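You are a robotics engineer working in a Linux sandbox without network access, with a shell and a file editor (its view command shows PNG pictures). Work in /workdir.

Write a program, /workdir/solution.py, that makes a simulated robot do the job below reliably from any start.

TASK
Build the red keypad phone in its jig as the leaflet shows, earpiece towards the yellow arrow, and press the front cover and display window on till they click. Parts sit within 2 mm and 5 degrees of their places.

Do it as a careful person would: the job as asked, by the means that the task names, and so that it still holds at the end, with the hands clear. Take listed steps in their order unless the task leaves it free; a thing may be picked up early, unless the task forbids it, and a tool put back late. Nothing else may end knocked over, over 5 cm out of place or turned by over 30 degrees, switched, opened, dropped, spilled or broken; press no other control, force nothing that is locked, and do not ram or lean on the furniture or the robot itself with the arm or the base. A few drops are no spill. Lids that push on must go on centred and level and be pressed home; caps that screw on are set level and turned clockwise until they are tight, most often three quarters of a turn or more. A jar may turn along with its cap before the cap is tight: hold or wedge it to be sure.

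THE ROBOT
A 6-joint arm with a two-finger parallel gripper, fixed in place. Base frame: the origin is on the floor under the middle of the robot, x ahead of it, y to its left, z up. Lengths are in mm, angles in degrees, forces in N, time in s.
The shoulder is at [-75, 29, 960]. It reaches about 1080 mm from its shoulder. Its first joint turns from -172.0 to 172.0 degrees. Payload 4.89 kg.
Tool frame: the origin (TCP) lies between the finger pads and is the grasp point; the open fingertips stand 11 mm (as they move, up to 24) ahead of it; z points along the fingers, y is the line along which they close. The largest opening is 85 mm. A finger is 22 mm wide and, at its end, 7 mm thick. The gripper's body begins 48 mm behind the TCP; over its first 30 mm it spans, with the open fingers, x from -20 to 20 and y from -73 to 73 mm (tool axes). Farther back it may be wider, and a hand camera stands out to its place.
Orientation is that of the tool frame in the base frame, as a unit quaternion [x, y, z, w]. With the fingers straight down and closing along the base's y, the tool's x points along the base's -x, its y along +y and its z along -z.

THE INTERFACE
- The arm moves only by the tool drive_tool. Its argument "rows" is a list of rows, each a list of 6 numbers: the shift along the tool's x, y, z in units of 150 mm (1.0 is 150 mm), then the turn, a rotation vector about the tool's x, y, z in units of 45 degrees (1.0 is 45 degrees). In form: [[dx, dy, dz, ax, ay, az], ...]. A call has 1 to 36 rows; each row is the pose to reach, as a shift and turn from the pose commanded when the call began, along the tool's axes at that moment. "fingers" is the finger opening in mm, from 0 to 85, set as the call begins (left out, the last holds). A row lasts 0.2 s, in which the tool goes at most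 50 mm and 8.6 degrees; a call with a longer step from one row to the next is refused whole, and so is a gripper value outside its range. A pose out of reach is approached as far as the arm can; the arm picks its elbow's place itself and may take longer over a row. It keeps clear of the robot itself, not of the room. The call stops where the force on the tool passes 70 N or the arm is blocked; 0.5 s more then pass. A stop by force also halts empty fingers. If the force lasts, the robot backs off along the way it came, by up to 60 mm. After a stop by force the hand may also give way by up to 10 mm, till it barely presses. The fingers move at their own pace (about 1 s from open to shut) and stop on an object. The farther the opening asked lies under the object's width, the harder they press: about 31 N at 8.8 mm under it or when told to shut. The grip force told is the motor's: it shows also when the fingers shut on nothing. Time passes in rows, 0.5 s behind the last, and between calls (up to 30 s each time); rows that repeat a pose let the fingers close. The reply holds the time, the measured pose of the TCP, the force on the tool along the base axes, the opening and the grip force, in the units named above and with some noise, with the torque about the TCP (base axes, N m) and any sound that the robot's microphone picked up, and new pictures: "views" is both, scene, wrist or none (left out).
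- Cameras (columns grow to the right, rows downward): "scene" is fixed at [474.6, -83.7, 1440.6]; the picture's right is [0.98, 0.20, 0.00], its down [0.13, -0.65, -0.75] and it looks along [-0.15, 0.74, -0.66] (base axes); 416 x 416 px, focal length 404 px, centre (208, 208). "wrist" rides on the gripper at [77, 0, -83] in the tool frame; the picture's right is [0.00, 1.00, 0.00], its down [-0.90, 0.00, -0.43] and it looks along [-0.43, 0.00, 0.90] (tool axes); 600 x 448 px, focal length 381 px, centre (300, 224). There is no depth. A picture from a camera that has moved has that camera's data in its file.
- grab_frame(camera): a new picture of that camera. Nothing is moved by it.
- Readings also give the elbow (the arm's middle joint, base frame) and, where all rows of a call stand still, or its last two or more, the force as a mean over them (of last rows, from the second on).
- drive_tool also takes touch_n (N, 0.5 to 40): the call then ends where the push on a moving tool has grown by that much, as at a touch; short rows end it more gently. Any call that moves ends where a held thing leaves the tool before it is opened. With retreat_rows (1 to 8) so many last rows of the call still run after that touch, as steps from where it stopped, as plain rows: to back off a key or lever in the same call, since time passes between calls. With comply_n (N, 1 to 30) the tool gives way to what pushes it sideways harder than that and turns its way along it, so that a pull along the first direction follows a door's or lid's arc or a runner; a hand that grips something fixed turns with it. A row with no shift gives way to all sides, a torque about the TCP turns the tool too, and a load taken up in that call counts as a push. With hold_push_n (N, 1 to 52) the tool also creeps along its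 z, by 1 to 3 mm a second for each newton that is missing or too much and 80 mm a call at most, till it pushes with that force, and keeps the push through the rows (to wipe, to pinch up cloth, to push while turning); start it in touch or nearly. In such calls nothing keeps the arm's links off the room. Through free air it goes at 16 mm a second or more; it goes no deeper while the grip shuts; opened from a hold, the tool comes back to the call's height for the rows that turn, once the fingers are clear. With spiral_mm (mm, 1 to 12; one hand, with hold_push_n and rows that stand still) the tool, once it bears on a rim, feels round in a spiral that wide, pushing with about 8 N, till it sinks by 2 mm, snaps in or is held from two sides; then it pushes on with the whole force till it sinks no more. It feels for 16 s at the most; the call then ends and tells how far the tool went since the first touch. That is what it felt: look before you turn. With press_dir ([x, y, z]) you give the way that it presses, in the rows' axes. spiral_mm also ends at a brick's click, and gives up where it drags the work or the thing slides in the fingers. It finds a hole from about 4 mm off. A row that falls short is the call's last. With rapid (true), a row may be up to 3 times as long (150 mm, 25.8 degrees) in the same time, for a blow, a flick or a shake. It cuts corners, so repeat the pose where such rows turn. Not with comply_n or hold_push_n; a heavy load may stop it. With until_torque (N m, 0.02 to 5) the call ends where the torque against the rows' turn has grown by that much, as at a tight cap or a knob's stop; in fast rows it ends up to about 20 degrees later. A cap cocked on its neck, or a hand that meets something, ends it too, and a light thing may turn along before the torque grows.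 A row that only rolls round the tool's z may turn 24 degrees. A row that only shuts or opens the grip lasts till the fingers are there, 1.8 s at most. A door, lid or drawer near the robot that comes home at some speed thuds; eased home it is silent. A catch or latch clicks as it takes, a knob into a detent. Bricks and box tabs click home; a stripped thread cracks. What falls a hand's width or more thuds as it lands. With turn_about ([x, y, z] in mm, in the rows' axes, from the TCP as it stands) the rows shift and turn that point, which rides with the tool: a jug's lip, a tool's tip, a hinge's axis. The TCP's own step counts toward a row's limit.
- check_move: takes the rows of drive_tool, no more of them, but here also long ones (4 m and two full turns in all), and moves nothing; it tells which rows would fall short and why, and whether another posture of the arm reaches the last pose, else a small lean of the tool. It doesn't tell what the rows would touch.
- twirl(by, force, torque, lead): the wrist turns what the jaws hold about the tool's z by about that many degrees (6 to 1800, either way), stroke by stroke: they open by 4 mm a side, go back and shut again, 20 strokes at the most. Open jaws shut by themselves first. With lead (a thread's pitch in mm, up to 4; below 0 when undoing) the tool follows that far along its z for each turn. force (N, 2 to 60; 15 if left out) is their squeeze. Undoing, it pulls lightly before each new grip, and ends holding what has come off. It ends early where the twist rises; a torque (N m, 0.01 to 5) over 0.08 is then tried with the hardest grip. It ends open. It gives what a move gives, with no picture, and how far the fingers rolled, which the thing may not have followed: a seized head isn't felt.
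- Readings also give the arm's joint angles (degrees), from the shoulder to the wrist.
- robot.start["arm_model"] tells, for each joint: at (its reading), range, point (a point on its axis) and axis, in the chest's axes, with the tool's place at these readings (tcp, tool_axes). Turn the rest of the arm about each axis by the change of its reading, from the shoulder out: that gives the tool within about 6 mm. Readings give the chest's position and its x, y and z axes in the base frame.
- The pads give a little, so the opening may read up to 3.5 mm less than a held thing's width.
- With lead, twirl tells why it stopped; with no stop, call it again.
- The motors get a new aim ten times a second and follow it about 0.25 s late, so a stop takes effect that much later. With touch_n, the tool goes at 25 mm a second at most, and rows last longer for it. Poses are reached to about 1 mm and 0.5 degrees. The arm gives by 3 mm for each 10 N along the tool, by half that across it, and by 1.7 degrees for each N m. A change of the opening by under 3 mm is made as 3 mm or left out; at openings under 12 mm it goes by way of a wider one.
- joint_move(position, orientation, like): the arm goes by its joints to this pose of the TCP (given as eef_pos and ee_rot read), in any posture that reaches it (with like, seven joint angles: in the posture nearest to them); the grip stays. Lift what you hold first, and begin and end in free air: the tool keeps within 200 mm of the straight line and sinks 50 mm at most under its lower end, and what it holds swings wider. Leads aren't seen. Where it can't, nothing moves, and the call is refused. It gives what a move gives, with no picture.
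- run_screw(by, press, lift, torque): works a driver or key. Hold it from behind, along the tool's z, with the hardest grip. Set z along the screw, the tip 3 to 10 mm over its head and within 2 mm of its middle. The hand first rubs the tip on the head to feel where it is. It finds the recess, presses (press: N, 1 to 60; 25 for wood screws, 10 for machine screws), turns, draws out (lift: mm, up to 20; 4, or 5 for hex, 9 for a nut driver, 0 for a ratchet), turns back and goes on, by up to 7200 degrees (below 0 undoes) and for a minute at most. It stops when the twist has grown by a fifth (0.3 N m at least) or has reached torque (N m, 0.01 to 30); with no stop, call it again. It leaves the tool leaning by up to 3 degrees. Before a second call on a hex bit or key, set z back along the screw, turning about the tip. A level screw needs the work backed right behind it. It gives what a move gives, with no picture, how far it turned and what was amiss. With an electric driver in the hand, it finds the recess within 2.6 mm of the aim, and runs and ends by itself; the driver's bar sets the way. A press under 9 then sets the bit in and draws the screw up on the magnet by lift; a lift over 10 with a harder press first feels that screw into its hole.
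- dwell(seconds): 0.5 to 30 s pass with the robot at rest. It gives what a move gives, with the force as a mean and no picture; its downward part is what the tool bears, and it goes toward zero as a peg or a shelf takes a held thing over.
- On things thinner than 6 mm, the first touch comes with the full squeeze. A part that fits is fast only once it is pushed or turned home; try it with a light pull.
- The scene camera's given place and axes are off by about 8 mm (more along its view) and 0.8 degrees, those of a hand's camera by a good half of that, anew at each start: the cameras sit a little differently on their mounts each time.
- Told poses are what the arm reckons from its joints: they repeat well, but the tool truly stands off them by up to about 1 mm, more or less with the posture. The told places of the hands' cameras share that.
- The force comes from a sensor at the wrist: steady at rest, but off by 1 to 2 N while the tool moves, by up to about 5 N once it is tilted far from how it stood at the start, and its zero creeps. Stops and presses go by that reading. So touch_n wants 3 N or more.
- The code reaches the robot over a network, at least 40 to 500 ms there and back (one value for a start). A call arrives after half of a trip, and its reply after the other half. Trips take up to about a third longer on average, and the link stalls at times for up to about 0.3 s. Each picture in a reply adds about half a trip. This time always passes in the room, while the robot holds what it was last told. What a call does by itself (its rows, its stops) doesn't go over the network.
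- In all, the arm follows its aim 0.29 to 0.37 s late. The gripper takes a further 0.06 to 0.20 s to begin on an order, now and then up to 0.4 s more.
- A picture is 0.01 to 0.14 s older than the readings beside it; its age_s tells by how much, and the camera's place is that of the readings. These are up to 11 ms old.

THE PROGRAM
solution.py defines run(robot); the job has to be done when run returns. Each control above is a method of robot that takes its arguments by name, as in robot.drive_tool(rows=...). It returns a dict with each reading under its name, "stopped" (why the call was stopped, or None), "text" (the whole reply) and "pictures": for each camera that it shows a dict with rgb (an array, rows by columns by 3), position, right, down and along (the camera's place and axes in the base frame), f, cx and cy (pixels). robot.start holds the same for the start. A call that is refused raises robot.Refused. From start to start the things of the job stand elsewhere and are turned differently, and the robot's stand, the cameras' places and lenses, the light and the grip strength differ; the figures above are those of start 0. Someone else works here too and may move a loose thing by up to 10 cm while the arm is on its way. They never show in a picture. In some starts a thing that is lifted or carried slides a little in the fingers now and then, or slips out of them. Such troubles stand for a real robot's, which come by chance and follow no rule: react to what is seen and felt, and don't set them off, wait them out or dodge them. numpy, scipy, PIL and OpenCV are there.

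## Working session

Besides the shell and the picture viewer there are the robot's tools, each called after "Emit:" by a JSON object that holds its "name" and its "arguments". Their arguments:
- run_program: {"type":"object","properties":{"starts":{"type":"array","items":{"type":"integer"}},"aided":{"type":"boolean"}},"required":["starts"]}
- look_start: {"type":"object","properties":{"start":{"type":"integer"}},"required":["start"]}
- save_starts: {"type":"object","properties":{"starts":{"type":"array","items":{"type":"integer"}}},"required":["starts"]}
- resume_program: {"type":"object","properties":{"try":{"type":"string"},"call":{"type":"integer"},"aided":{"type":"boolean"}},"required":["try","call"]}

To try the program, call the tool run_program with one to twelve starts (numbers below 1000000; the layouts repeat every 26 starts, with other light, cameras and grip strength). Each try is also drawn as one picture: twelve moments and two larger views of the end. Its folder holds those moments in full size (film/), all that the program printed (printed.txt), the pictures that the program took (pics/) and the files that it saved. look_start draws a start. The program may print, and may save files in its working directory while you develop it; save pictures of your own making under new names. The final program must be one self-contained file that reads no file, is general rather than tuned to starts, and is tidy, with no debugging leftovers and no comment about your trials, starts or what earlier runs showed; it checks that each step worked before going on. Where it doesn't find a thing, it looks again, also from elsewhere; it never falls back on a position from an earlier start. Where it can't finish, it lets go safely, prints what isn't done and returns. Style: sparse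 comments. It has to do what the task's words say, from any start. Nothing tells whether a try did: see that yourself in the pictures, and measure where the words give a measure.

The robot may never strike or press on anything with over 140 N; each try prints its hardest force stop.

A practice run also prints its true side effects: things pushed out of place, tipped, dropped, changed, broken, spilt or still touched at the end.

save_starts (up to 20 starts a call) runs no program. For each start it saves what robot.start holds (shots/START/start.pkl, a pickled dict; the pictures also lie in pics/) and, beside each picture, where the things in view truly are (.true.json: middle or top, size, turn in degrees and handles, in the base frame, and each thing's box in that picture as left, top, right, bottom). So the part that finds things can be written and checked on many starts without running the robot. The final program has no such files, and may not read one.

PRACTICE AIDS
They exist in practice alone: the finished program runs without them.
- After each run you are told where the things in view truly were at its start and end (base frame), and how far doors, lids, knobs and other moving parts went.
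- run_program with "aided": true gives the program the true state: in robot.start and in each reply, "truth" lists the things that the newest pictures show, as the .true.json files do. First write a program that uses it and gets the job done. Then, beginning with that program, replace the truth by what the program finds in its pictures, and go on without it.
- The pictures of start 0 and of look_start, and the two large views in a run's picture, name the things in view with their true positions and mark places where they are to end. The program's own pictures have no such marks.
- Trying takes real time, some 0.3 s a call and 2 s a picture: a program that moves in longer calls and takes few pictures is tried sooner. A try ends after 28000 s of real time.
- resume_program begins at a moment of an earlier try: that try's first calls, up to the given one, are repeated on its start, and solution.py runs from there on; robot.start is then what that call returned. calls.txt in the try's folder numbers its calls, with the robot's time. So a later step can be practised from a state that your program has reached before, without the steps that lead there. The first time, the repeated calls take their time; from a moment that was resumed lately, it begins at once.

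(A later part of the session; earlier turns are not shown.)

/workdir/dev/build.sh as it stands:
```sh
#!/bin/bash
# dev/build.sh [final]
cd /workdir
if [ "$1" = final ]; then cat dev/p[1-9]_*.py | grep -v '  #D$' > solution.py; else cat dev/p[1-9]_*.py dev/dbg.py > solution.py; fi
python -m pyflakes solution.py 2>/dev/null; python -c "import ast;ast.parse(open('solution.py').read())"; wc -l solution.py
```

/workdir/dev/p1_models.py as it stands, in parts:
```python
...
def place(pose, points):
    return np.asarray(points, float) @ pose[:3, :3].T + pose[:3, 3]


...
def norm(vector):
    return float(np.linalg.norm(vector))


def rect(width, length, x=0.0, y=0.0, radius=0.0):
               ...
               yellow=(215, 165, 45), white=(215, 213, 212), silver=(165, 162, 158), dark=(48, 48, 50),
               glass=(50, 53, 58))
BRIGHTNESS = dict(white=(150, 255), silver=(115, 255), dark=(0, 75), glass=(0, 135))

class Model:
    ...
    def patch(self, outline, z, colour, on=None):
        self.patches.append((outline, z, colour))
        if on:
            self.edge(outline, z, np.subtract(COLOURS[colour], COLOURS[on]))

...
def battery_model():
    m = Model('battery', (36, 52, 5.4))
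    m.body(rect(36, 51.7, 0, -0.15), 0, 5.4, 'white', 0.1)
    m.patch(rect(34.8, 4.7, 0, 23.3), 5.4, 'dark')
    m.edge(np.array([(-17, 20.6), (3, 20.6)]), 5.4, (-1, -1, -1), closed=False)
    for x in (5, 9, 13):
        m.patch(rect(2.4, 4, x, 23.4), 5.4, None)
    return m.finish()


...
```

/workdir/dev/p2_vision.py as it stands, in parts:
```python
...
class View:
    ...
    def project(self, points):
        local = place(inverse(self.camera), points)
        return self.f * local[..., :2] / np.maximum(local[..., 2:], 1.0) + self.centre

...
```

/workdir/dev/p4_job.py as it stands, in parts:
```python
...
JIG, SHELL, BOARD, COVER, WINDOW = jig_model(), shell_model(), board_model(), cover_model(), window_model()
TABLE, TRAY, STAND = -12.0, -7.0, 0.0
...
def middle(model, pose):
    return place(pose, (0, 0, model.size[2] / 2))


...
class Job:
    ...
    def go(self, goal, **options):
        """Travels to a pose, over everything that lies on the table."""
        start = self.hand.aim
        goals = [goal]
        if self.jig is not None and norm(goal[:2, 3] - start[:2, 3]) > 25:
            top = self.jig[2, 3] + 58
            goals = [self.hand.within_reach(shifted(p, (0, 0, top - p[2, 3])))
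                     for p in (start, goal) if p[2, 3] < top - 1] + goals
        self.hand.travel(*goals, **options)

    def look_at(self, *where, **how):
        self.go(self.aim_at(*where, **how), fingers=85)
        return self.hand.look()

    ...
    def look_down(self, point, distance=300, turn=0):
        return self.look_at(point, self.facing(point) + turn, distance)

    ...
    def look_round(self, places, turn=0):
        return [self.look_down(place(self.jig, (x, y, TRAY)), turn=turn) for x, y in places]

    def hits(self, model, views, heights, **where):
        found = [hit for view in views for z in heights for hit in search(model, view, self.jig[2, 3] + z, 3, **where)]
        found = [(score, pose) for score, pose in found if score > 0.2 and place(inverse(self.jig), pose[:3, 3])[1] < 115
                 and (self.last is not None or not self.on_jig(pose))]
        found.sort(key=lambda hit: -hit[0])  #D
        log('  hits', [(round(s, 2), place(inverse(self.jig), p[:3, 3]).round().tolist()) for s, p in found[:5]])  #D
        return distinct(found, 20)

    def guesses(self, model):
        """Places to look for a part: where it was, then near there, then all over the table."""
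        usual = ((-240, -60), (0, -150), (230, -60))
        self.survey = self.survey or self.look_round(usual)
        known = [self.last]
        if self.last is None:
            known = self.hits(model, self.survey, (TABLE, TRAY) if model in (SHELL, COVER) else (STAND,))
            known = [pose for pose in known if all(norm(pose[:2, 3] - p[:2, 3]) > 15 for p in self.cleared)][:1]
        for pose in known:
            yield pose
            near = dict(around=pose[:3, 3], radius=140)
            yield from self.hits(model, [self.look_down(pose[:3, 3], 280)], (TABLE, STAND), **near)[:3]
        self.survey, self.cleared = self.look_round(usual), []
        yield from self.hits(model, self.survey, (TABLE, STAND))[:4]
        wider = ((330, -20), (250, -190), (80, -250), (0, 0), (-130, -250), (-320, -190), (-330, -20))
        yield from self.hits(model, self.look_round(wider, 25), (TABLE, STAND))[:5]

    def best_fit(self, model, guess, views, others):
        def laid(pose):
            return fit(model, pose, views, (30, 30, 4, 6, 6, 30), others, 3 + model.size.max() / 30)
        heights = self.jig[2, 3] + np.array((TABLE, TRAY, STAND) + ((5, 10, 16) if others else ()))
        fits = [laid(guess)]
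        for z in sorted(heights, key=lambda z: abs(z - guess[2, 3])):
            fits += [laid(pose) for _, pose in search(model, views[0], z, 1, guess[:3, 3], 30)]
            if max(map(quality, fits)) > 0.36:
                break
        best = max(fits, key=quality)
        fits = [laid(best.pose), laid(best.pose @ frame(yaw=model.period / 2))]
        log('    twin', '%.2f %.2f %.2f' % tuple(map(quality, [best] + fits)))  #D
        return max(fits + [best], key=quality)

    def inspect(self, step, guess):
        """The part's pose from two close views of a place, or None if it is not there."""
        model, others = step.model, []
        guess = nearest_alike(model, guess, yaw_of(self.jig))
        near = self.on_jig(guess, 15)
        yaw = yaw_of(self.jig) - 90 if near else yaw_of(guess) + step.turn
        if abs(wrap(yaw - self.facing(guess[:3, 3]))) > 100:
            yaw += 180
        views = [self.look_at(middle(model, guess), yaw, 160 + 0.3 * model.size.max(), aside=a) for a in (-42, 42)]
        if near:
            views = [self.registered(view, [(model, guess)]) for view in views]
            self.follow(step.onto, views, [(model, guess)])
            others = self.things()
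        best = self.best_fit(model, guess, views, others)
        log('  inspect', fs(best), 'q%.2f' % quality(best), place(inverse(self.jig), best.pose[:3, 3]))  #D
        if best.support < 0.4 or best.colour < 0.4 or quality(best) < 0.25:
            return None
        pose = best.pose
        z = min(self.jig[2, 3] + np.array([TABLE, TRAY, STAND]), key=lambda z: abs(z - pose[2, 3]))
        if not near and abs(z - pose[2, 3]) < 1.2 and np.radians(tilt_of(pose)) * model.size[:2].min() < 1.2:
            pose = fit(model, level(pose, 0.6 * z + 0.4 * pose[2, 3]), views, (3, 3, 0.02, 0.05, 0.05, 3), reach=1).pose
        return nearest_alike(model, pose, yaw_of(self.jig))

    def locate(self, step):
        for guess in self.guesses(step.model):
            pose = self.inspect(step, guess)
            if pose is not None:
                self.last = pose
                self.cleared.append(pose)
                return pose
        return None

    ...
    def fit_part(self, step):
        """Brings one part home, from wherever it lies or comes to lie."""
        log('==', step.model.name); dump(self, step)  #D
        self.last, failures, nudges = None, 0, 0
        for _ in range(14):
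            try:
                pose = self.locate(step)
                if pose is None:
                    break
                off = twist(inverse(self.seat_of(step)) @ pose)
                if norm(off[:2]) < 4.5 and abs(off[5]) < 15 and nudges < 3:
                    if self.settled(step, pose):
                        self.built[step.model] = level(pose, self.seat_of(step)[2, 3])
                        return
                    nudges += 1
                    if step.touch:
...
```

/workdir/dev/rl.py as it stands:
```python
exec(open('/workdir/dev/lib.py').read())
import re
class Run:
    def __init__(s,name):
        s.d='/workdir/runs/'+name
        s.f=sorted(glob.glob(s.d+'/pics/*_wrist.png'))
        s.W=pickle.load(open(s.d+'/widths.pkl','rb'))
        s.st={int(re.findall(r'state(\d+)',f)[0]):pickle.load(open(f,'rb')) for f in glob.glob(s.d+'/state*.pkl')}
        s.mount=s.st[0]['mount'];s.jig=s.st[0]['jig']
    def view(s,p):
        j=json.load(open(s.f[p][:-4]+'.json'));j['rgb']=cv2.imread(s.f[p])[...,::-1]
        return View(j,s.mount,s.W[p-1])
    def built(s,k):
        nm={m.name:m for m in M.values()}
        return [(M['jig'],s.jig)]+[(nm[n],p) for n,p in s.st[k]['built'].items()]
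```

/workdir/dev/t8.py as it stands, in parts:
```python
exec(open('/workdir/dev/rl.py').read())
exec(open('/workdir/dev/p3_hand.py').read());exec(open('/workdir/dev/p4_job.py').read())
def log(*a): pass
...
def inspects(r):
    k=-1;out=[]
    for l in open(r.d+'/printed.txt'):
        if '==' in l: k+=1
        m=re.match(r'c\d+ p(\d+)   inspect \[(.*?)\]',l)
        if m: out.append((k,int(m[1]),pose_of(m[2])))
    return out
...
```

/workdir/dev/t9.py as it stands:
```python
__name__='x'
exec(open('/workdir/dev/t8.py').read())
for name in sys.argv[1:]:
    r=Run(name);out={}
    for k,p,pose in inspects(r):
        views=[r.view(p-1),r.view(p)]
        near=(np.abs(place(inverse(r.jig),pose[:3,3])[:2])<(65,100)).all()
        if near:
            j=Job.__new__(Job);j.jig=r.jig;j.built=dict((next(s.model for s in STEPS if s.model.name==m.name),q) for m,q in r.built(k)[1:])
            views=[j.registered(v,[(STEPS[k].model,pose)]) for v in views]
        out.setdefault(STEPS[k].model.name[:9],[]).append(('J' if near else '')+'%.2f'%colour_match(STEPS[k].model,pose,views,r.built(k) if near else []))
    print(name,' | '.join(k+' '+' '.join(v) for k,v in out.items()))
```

View /tmp/a.png

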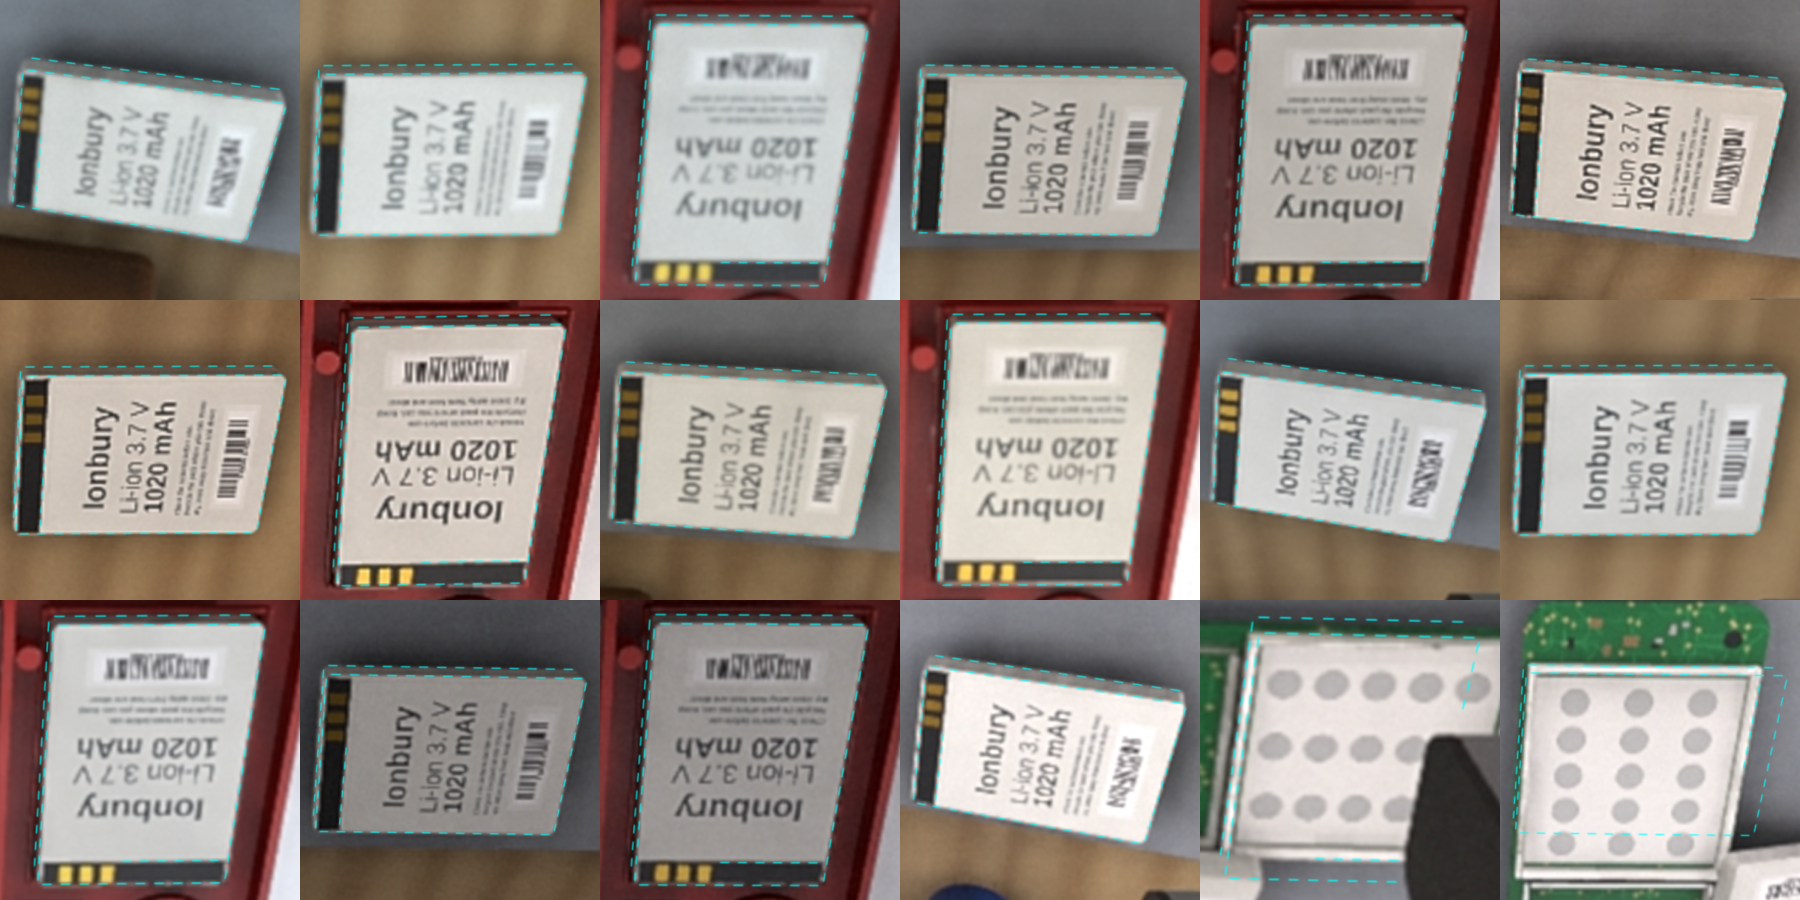

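```bash
cd /workdir && python - <<'E'
s=open('dev/p1_models.py').read()
s=s.replace("""               glass=(50, 53, 58))
BRIGHTNESS = dict(white=(150, 255), silver=(115, 255), dark=(0, 75), glass=(0, 135))""","""               glass=(50, 53, 58), gold=(200, 163, 72))
BRIGHTNESS = dict(white=(150, 255), silver=(115, 255), dark=(0, 75), glass=(0, 135), gold=(40, 255))""")
s=s.replace("""        m.patch(rect(2.4, 4, x, 23.4), 5.4, None)
""","""        m.patch(rect(2.4, 4, x, 23.4), 5.4, None)
        m.patch(rect(1.5, 2.8, x, 23.4), 5.4, 'gold')
""")
open('dev/p1_models.py','w').write(s)
E
python dev/t9.py 016_start3 016_start8 015_start1 015_start10 | cut -c1-150; head -30 runs/016_start11/calls.txt | cut -c1-200; ls shots | head -30; ls shots/11 shots/11/pics; python -c "
import json;d=json.load(open('/workdir/shots/11/pics/000_scene.true.json'))
for t in (d if isinstance(d,list) else d.get('things',d)): print(t)" | cut -c1-220
```

```text
016_start3 back shel 0.83 J0.71 | battery 0.80 0.80 J0.88 | aerial bl 0.70 J0.48 | loudspeak 0.95 J0.91 | shaker mo 0.76 J0.74 | circuit b 0.66 J0.64 
016_start8 back shel 0.83 0.93 J0.77 | battery 0.86 0.30 0.30 0.30 0.30 0.31 0.27 0.30 0.31 0.30 0.31 0.31 0.32 0.31
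015_start1 back shel 0.77 J0.73 | battery 0.88 0.93 J0.89 | aerial bl 0.71 0.75 J0.62 | loudspeak 0.95 J0.98 | shaker mo 0.83 J0.76 | circuit b 0.65 J
015_start10 back shel 0.69 J0.66 | battery 0.86 J0.86 | aerial bl 0.77 J0.60 | loudspeak 0.86 J0.97 | shaker mo 0.63 J0.76 | circuit b 0.63 J0.61 | di
1 23.6 s drive_tool
2 24.1 s grab_frame
3 33.6 s drive_tool
4 34.1 s grab_frame
5 36.5 s drive_tool
6 40.6 s drive_tool
7 42.0 s drive_tool
8 45.4 s drive_tool
9 45.9 s grab_frame
10 48.2 s drive_tool
11 48.6 s grab_frame
12 52.5 s drive_tool
13 52.9 s grab_frame
14 55.7 s drive_tool
15 56.2 s grab_frame
16 58.8 s drive_tool
17 59.2 s grab_frame
18 63.1 s drive_tool
19 63.5 s grab_frame
20 65.8 s drive_tool
21 66.4 s grab_frame
22 71.0 s drive_tool
23 71.4 s grab_frame
24 74.5 s drive_tool
25 74.9 s grab_frame
26 77.8 s drive_tool
27 78.2 s grab_frame
28 86.1 s drive_tool
29 86.6 s grab_frame
30 89.0 s drive_tool
0
1
10
11
12
13
14
15
16
17
18
19
2
20
21
22
23
24
25
3
4
5
6
7
8
9
shots/11:
pics
start.pkl

shots/11/pics:
000_scene.json
000_scene.png
000_scene.true.json
000_wrist.json
000_wrist.png
000_wrist.true.json
{'name': 'red back shell', 'centre': [300.0, 657.0, 750.0], 'size': [54.0, 126.0, 13.0], 'yaw': -75.0, 'tilt': 3, 'foot_top_z': [740.0, 761.0], 'box': [159, 262, 206, 316]}
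{'name': 'small white battery', 'centre': [283.0, 886.0, 755.0], 'size': [36.0, 52.0, 6.0], 'yaw': -47.0, 'tilt': 0, 'foot_top_z': [752.0, 757.0], 'box': [67, 315, 97, 341]}
{'name': 'round loudspeaker', 'centre': [553.0, 366.0, 755.0], 'size': [20.0, 20.0, 6.0], 'yaw': -54.0, 'tilt': 0, 'foot_top_z': [752.0, 757.0], 'box': [250, 172, 258, 179]}
{'name': 'orange aerial block', 'centre': [228.0, 834.0, 755.0], 'size': [26.0, 11.0, 6.0], 'yaw': -47.0, 'tilt': 0, 'foot_top_z': [752.0, 757.0], 'box': [106, 337, 117, 350]}
{'name': 'blue shaker motor', 'centre': [512.0, 336.0, 755.0], 'size': [9.0, 16.0, 6.0], 'yaw': -54.0, 'tilt': 0, 'foot_top_z': [752.0, 757.0]}
{'name': 'long green circuit board', 'centre': [304.0, 805.0, 754.0], 'size': [48.0, 119.0, 4.0], 'yaw': -47.0, 'tilt': 0, 'foot_top_z': [752.0, 756.0], 'box': [90, 288, 145, 328]}
{'name': 'small display', 'centre': [480.0, 397.0, 754.0], 'size': [38.0, 40.0, 4.0], 'yaw': -54.0, 'tilt': 0, 'foot_top_z': [752.0, 756.0], 'box': [244, 189, 265, 206]}
{'name': 'silver earpiece', 'centre': [203.0, 810.0, 754.0], 'size': [16.0, 8.0, 4.0], 'yaw': -47.0, 'tilt': 0, 'foot_top_z': [752.0, 756.0], 'box': [122, 347, 129, 356]}
{'name': 'rubber key mat', 'centre': [547.0, 446.0, 756.0], 'size': [42.0, 44.0, 8.0], 'yaw': -54.0, 'tilt': 0, 'foot_top_z': [752.0, 760.0], 'box': [217, 176, 239, 193]}
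{'name': 'red front cover', 'centre': [466.0, 484.0, 749.0], 'size': [54.0, 126.0, 9.0], 'yaw': -54.0, 'tilt': 0, 'foot_top_z': [745.0, 754.0], 'box': [201, 195, 251, 230]}
{'name': 'display window', 'centre': [604.0, 397.0, 754.0], 'size': [40.0, 42.0, 3.0], 'yaw': -54.0, 'tilt': 0, 'foot_top_z': [752.0, 755.0], 'box': [227, 158, 246, 173]}
{'name': 'right phone parts board', 'centre': [513.0, 429.0, 746.0], 'size': [214.0, 180.0, 12.0], 'yaw': -54.0, 'tilt': 0, 'foot_top_z': [740.0, 752.0], 'box': [190, 158, 285, 237]}
```

```bash
cd /workdir && python - <<'E'
import json,glob,numpy as np,cv2
for s in range(26):
    d=json.load(open(f'shots/{s}/pics/000_scene.true.json'))
    d=d if isinstance(d,list) else d['things']
    if s in(11,):
        for t in d[12:]: print(t)
E
cat runs/016_start11/pics/$(ls runs/016_start11/pics | sed -n 50p) | head -c 600; ls runs/016_start11/pics | head -5; python - <<'E'
import cv2,glob,numpy as np
f=sorted(glob.glob('/workdir/runs/016_start11/pics/*_wrist.png'))
ims=[cv2.putText(cv2.imread(f[p]),str(p),(10,30),0,1,(0,0,255),2) for p in (10,13,14,24,25,26,33,34,35)]
cv2.imwrite('/tmp/a.png',np.vstack([np.hstack(ims[i:i+3]) for i in (0,3,6)]))
E
```

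```text
�PNG

IHDRX��ف8IDATx^T�ٖ%ǒe�yN�Yu��~�}�����'�p�7����-e�)j�
��ʹY��Q5�������z�����������?77�����������������?^_������_�z���/������|ww��x{�?77��wwwOOO_�|��xzx��Knoo�盇�i���~������w77����8��%��ǌe�����۷���h�ǰ�h�����w��r�����ۛ��7��������n���ާ��i�V�3w�w��͇4Fs���8�L���봉T�g�7_�^���Ͽ������o�w#�n��ě�N�u����w����������x���������������n�鿾���ݿ>}���?���?=��n�?��r9���`���v������������?�����ǻ�/ߞF��#ӛ���q~�n���i�|������70���B����7���45C�:��[ѽ�e����c4���?O_�7)3��ezx�{A�fp|2c@�hu~���ͨ�v��G�P�_�ߘ�L`000_scene.json
000_scene.png
000_wrist.json
000_wrist.png
003_wrist.json
```

View /tmp/a.png

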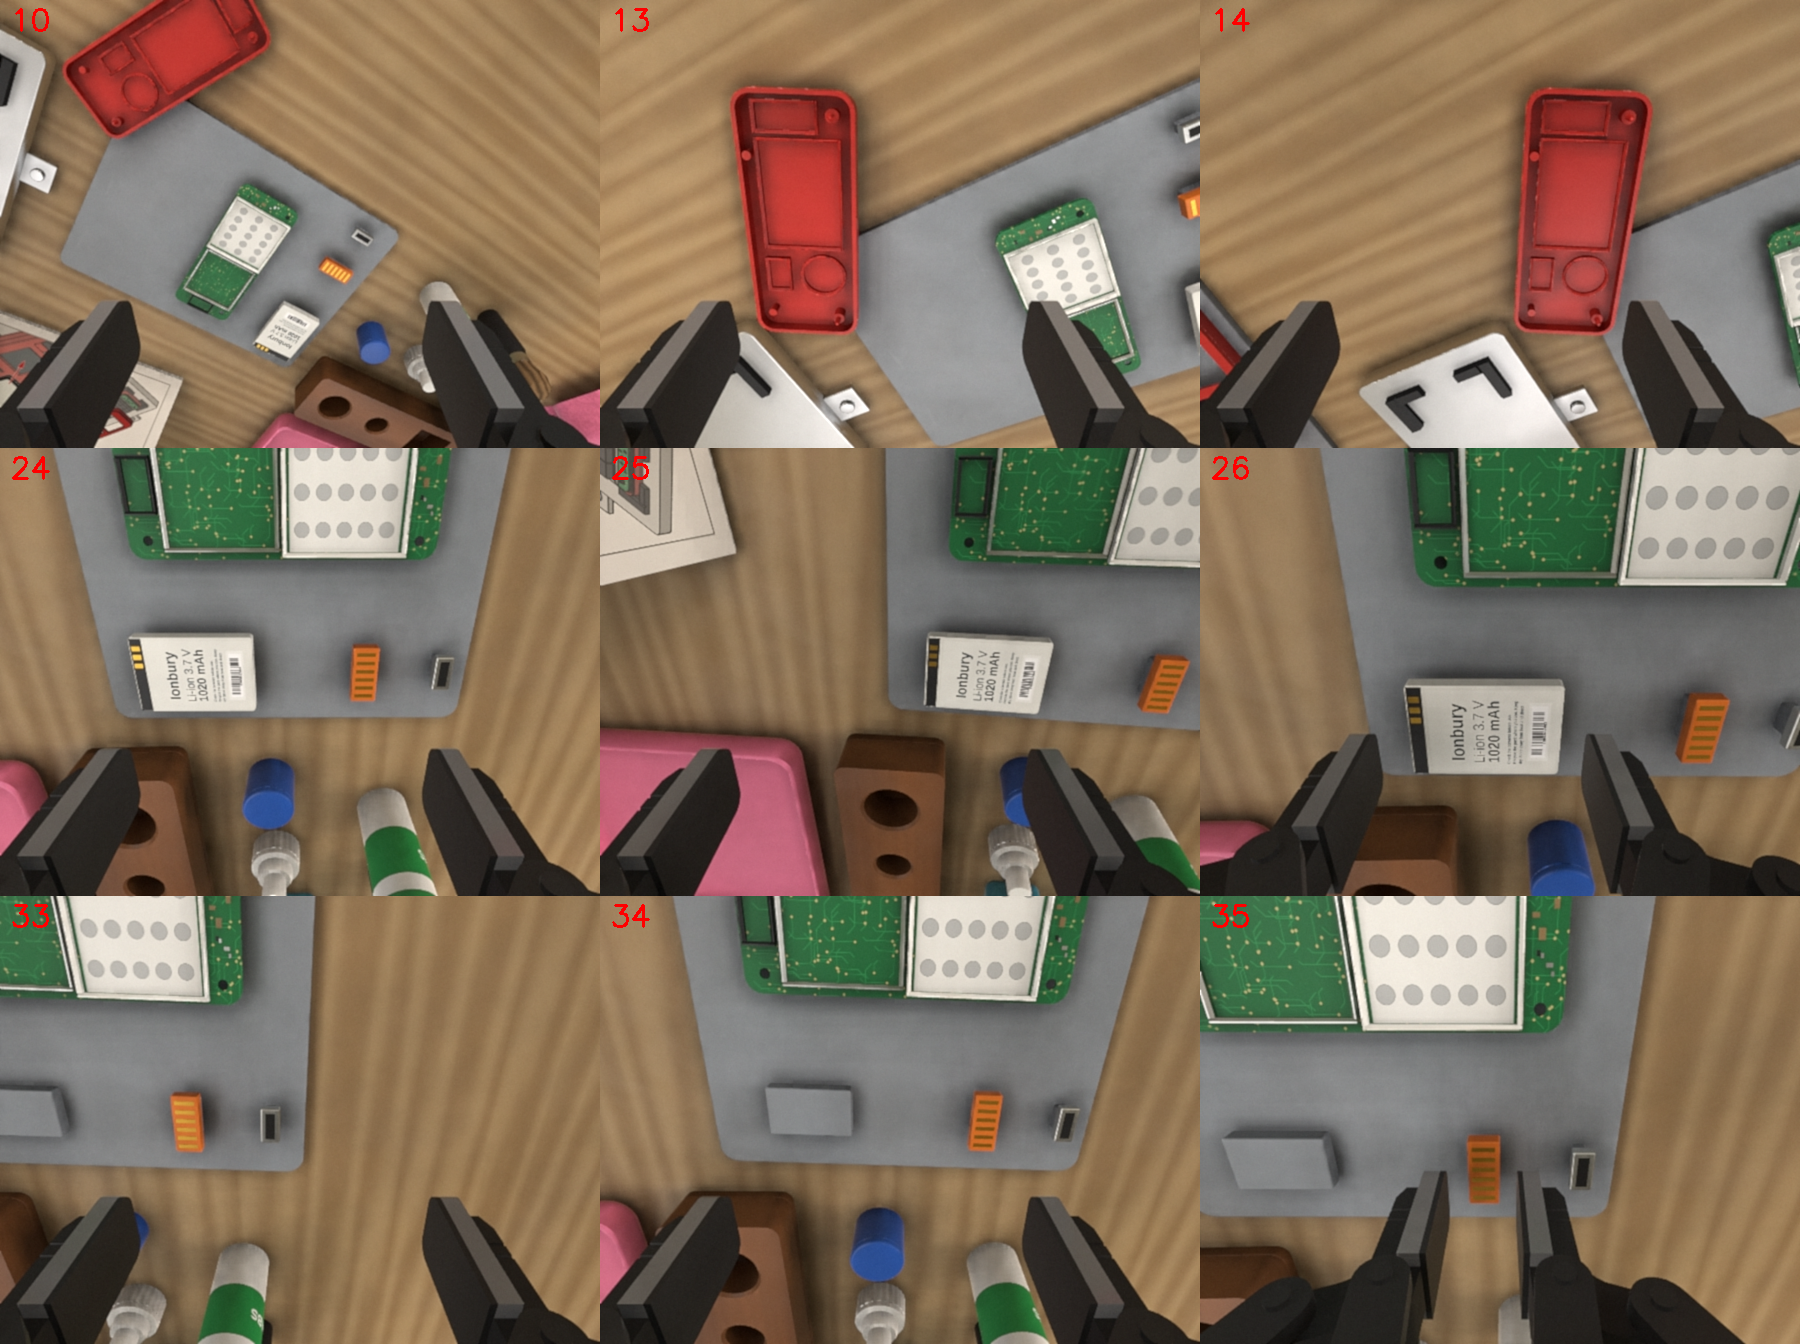

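```bash
cd /workdir && python - <<'E'
import json,glob,numpy as np
np.set_printoptions(precision=0,suppress=True)
parts=['red back shell','small white battery','round loudspeaker','orange aerial block','blue shaker motor','long green circuit board','small display','silver earpiece','rubber key mat','red front cover','display window']
for s in range(26):
    T={}
    for f in glob.glob(f'shots/{s}/pics/*.true.json'):
        d=json.load(open(f)); d=d if isinstance(d,list) else d['things']
        for t in d: T[t['name']]=t
    print(s,[ (n,t['size'],t['foot_top_z']) for n,t in T.items() if n not in parts and 'board' not in n] if s<3 else '',end=' ')
    for n,t in T.items():
        if n in parts or 'board' in n or t['foot_top_z'][1]<775: continue
        near=sorted((np.hypot(*(np.array(T[p]['centre'][:2])-t['centre'][:2])),p) for p in parts if p in T)
        if near[0][0]<130: print('|',n[:14],int(t['foot_top_z'][1]-752),[(int(d),p.split()[-1]) for d,p in near[:2]],end='')
    print()
E
```

```text
0 [] 
1 [] 
2 [] 
3  | green swab tub 62 [(82, 'earpiece'), (94, 'block')]
4  
5  
6  
7  
8  
9  
10  
11  
12  
13  
14  
15  
16  
17  
18  
19  | green swab tub 62 [(90, 'earpiece'), (92, 'block')]
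20  
21  
22  
23  
24  
25  
```

```bash
cd /workdir && python - <<'E'
import json,glob,numpy as np
np.set_printoptions(precision=0,suppress=True)
A={}
for s in range(26):
    T={}
    for f in glob.glob(f'shots/{s}/pics/*.true.json'):
        d=json.load(open(f)); d=d if isinstance(d,list) else d['things']
        for t in d: T[t['name']]=t
    for n,t in T.items(): A.setdefault(n,[]).append((s,t))
for n,l in A.items(): print(n,len(l),l[0][1].get('size'),l[0][1].get('foot_top_z'),[s for s,_ in l] if len(l)<15 else '')
E
python - <<'E'
import cv2,glob,numpy as np
ims=[]
for r in ('016_start3','016_start6','016_start9','015_start10'):
    ims.append(cv2.imread(sorted(glob.glob(f'/workdir/runs/{r}/film/*.png'))[0]))
print(ims[0].shape)
cv2.imwrite('/tmp/a.png',np.vstack([np.hstack(ims[:2]),np.hstack(ims[2:])]))
E
```

```text
red back shell 26 [54.0, 126.0, 13.0] [745.0, 758.0] 
small white battery 26 [36.0, 52.0, 6.0] [752.0, 757.0] 
round loudspeaker 25 [20.0, 20.0, 6.0] [752.0, 757.0] 
orange aerial block 24 [26.0, 11.0, 6.0] [752.0, 757.0] 
blue shaker motor 23 [9.0, 16.0, 6.0] [752.0, 757.0] 
long green circuit board 26 [48.0, 119.0, 4.0] [752.0, 756.0] 
small display 26 [38.0, 40.0, 4.0] [752.0, 756.0] 
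silver earpiece 16 [16.0, 8.0, 4.0] [752.0, 756.0] 
rubber key mat 26 [42.0, 44.0, 8.0] [752.0, 760.0] 
red front cover 26 [54.0, 126.0, 9.0] [745.0, 754.0] 
display window 26 [40.0, 42.0, 3.0] [752.0, 755.0] 
left phone parts board 3 [220.0, 170.0, 12.0] [740.0, 752.0] [0, 3, 12]
right phone parts board 13 [214.0, 180.0, 12.0] [740.0, 752.0] [1, 2, 6, 7, 9, 10, 11, 13, 15, 17, 21, 23, 24]
green swab tube 2 [29.0, 29.0, 74.0] [740.0, 814.0] [3, 19]
(400, 640, 3)
```

View /tmp/a.png

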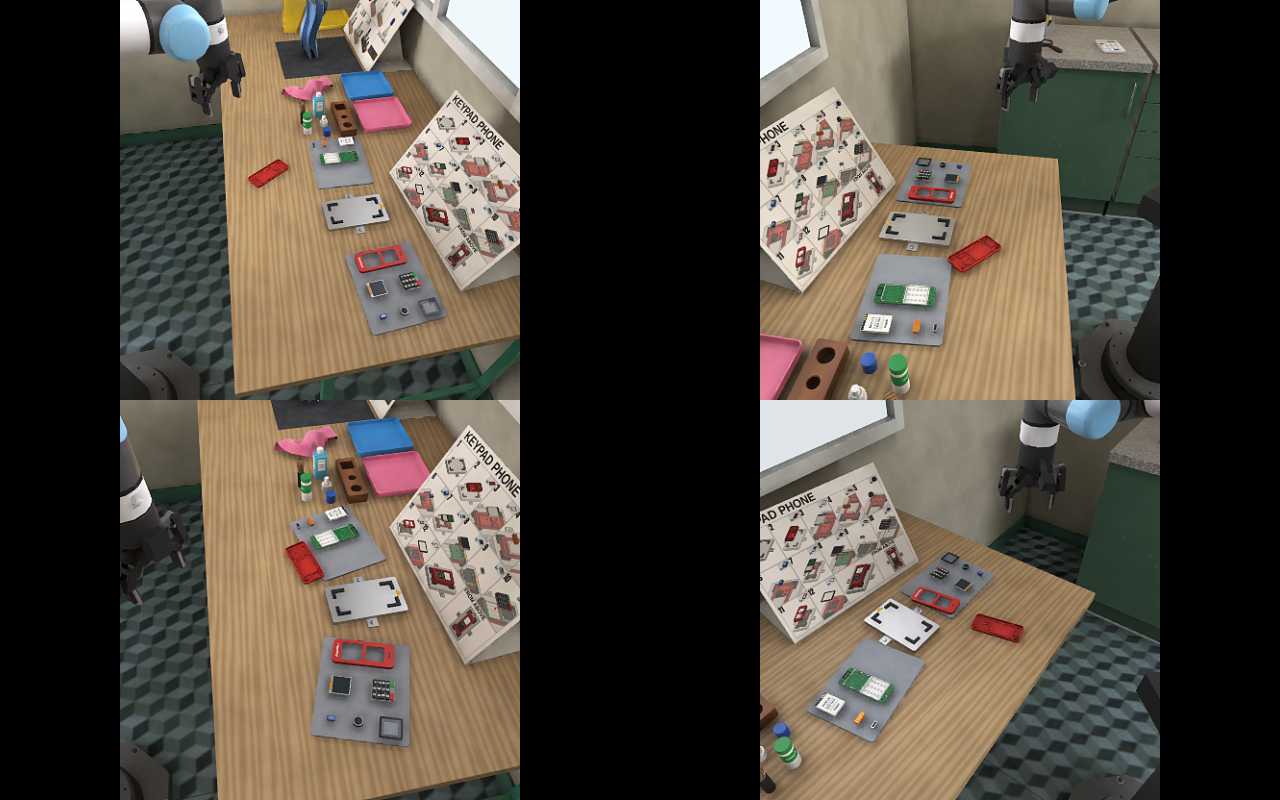

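```bash
cd /workdir && for r in 016_start8 015_start2; do sed -n '/== back shell/,/== battery/p' runs/$r/printed.txt | grep -v "held\|twin" | cut -c1-170; done
```

```text
c21 p9 == back shell
c27 p12   hits [(0.68, [-96.0, -142.0, -7.0]), (0.66, [-97.0, -139.0, -12.0]), (0.4, [-102.0, -138.0, -12.0]), (0.39, [-101.0, -138.0, -7.0]), (0.33, [-94.0, -169.0, -7.0
c31 p14   inspect [ 370.00  704.23  743.26 | -0.52 -7.29  137.18] s0.67 c0.83 v0.99 q0.50 [ -97.54 -140.78   -7.69]
c33 p15   spot [  25. -165.  -12.    0.   -0.   90.] 0.02
c35 p16   before [-0.08 -0.13 -0.1   0.02  0.16 -0.  ] s0.64 c0.81 v0.99
c37 p16   at False high -0.28
c39 p17   gripped 54.00 20.80 [ 0.18  0.15 -0.19  0.47  0.1  -0.22] s0.60 c0.82 v0.96
c49 p19   inspect [ 439.71  600.85  739.09 | -0.29 -0.12   44.98] s0.67 c0.93 v0.99 q0.50 [  24.86 -164.51  -11.98]
c51 p20   before [-0.05  0.06  0.03 -0.09 -0.05  0.02] s0.64 c0.87 v0.99
c53 p20   at False high -0.05
c55 p21   gripped 54.00 17.40 [-0.35  0.1   0.13  0.16 -0.33 -0.07] s0.60 c0.82 v0.95
c61 p23   down [-0.3, 0.2, 2.6]
c68 p26   inspect [ 538.51  734.49  751.02 | -0.19 -0.25  -45.34] s0.66 c0.77 v0.99 q0.49 [ 0.14 -0.16 -0.15]
c68 p26   CHECK [ 0.14 -0.16 -0.15 -0.23 -0.19 -0.3 ]
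c70 p26   FEEL -0.34
c71 p26 == battery
c21 p9 == back shell
c27 p12   hits [(0.68, [-65.0, -142.0, -7.0]), (0.68, [-68.0, -137.0, -12.0]), (0.38, [157.0, -84.0, -12.0]), (0.38, [154.0, -87.0, -7.0]), (0.37, [-79.0, -117.0, -7.0])]
c31 p14   inspect [ 249.68  755.99  743.03 | -2.68  0.13  162.81] s0.69 c0.83 v0.99 q0.52 [ -67.93 -138.7    -8.64]
c33 p15   spot [  50. -190.  -12.    0.    0.    0.] 0.02
c35 p16   before [-0.15 -0.07 -0.02 -0.06 -0.12 -0.02] s0.64 c0.74 v0.99
c37 p16   at False high -0.09
c39 p17   gripped 54.10 16.70 [-0.31 -0.02  0.19 -0.09 -0.01  0.09] s0.61 c0.72 v0.77
c50 p19   inspect [ 296.92  636.65  739.56 |  0.05  0.07  -45.04] s0.67 c0.73 v0.99 q0.49 [  49.87 -189.66  -11.98]
c52 p20   before [-0.07 -0.04  0.08 -0.01  0.   -0.01] s0.63 c0.62 v0.99
c55 p20   at False high -0.41
c57 p21   gripped 54.10 17.80 [-0.33 -0.05 -0.31 -0.2  -0.25 -0.09] s0.60 c0.62 v0.79
c65 p24   down [-0.5, 0.1, 4.4]
c72 p27   inspect [ 396.30  805.87  751.69 | -0.11 -0.08  -44.87] s0.70 c0.74 v0.99 q0.52 [ 0.44  0.27 -0.01]
c72 p27   CHECK [ 0.44  0.27 -0.01 -0.15 -0.13  0.14]
c74 p27   FEEL -0.48
c75 p27 == battery
```

```bash
cd /workdir && cat > dev/t10.py <<'E'
__name__='x'
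exec(open('/workdir/dev/t8.py').read())
ims=[]
for name in sys.argv[1:]:
    r=Run(name)
    for k,p,pose in inspects(r):
        if k!=3: continue
        v=r.view(p+1 if len(ims)%2==0 else p)
        c=v.project(place(pose,(0,0,5)))
        ims.append(cv2.resize(cv2.getRectSubPix(v.rgb.astype(np.uint8),(90,90),tuple(map(float,c))),(360,360),interpolation=cv2.INTER_CUBIC))
cv2.imwrite('/tmp/a.png',np.vstack([np.hstack(ims[i:i+4]) for i in range(0,len(ims),4)])[...,::-1])
E
python dev/t10.py 016_start6 016_start9 016_start11 015_start1
```

```text
(no output)
```

View /tmp/a.png

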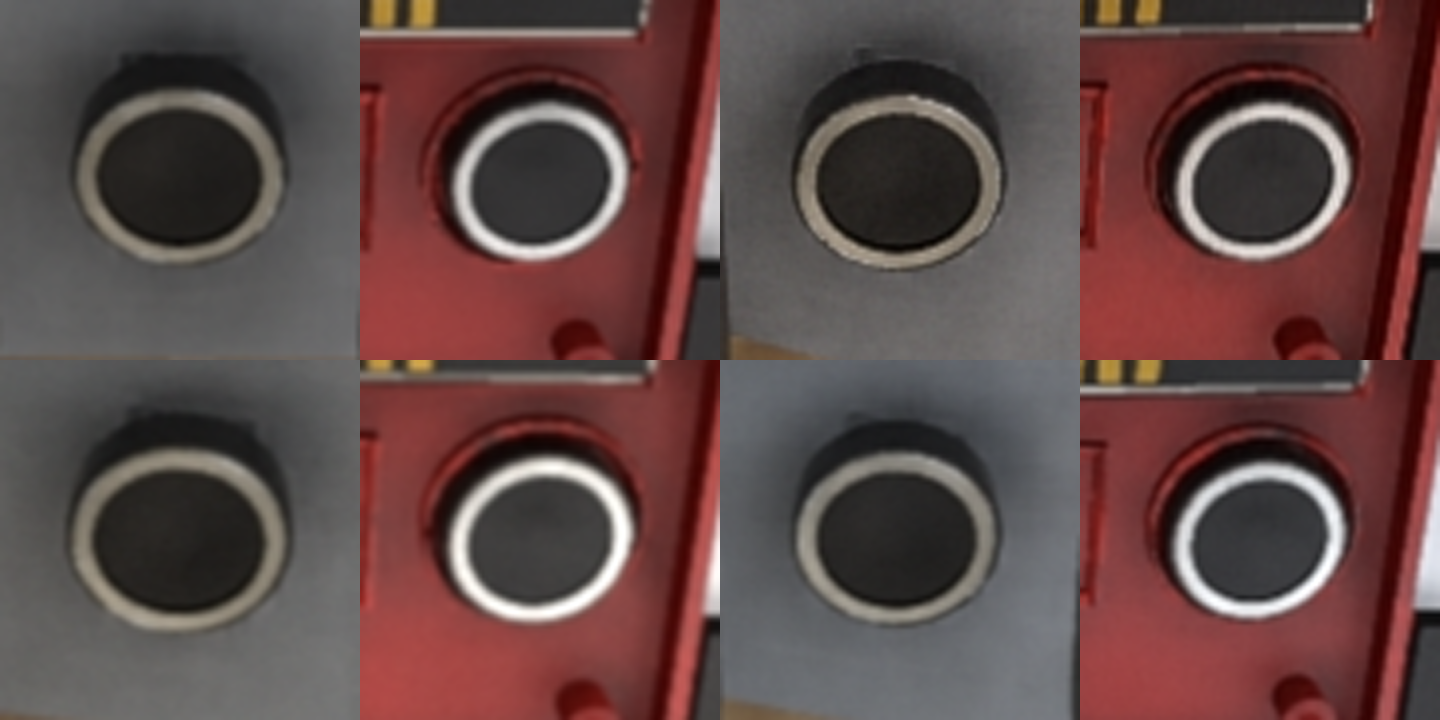

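```bash
cd /workdir && python - <<'E'
s=open('dev/p4_job.py').read()
s=s.replace("top = self.jig[2, 3] + 58","top = self.jig[2, 3] + 85")
s=s.replace("""        views = [self.look_at(middle(model, guess), yaw, 160 + 0.3 * model.size.max(), aside=a) for a in (-42, 42)]
""","""        distance = max(160 + 0.3 * model.size.max(), 0 if near else 188 + self.jig[2, 3] - guess[2, 3])
        views = [self.look_at(middle(model, guess), yaw, distance, aside=aside) for aside in (-42, 42)]
""")
old=s[s.index("    def guesses(self, model):"):s.index("    def best_fit(")]
new='''    def guesses(self, model, afresh):
        """Places to look for a part: where it was, then near there, then all over the table."""
        usual = ((-240, -60), (0, -150), (230, -60))
        if afresh or not self.survey:
            self.survey, self.cleared = self.look_round(usual), []
        known = [] if self.last is None else [self.last]
        if afresh or not known:
            found = self.hits(model, self.survey, (TABLE, TRAY) if model in (SHELL, COVER) else (STAND,))
            known = [pose for pose in found if all(norm(pose[:2, 3] - p[:2, 3]) > 15 for p in self.cleared)][:1] + known
        yield from known
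        for pose in known:
            near = dict(around=pose[:3, 3], radius=160)
            yield from self.hits(model, [self.look_down(pose[:3, 3], 290)], (TABLE, STAND), **near)[:3]
        self.survey, self.cleared = self.look_round(usual), []
        yield from self.hits(model, self.survey, (TABLE, STAND))[:4]
        wider = ((330, -20), (250, -190), (80, -250), (0, 0), (-130, -250), (-320, -190), (-330, -20))
        yield from self.hits(model, self.look_round(wider, 25), (TABLE, STAND))[:5]

'''
s=s.replace(old,new)
s=s.replace("""    def locate(self, step):
        for guess in self.guesses(step.model):""","""    def locate(self, step, afresh):
        for guess in self.guesses(step.model, afresh):""")
s=s.replace("pose = self.locate(step)\n","pose = self.locate(step, failures % 4 == 3)\n")
open('dev/p4_job.py','w').write(s)
E
dev/build.sh
```

```text
1291 solution.py
```

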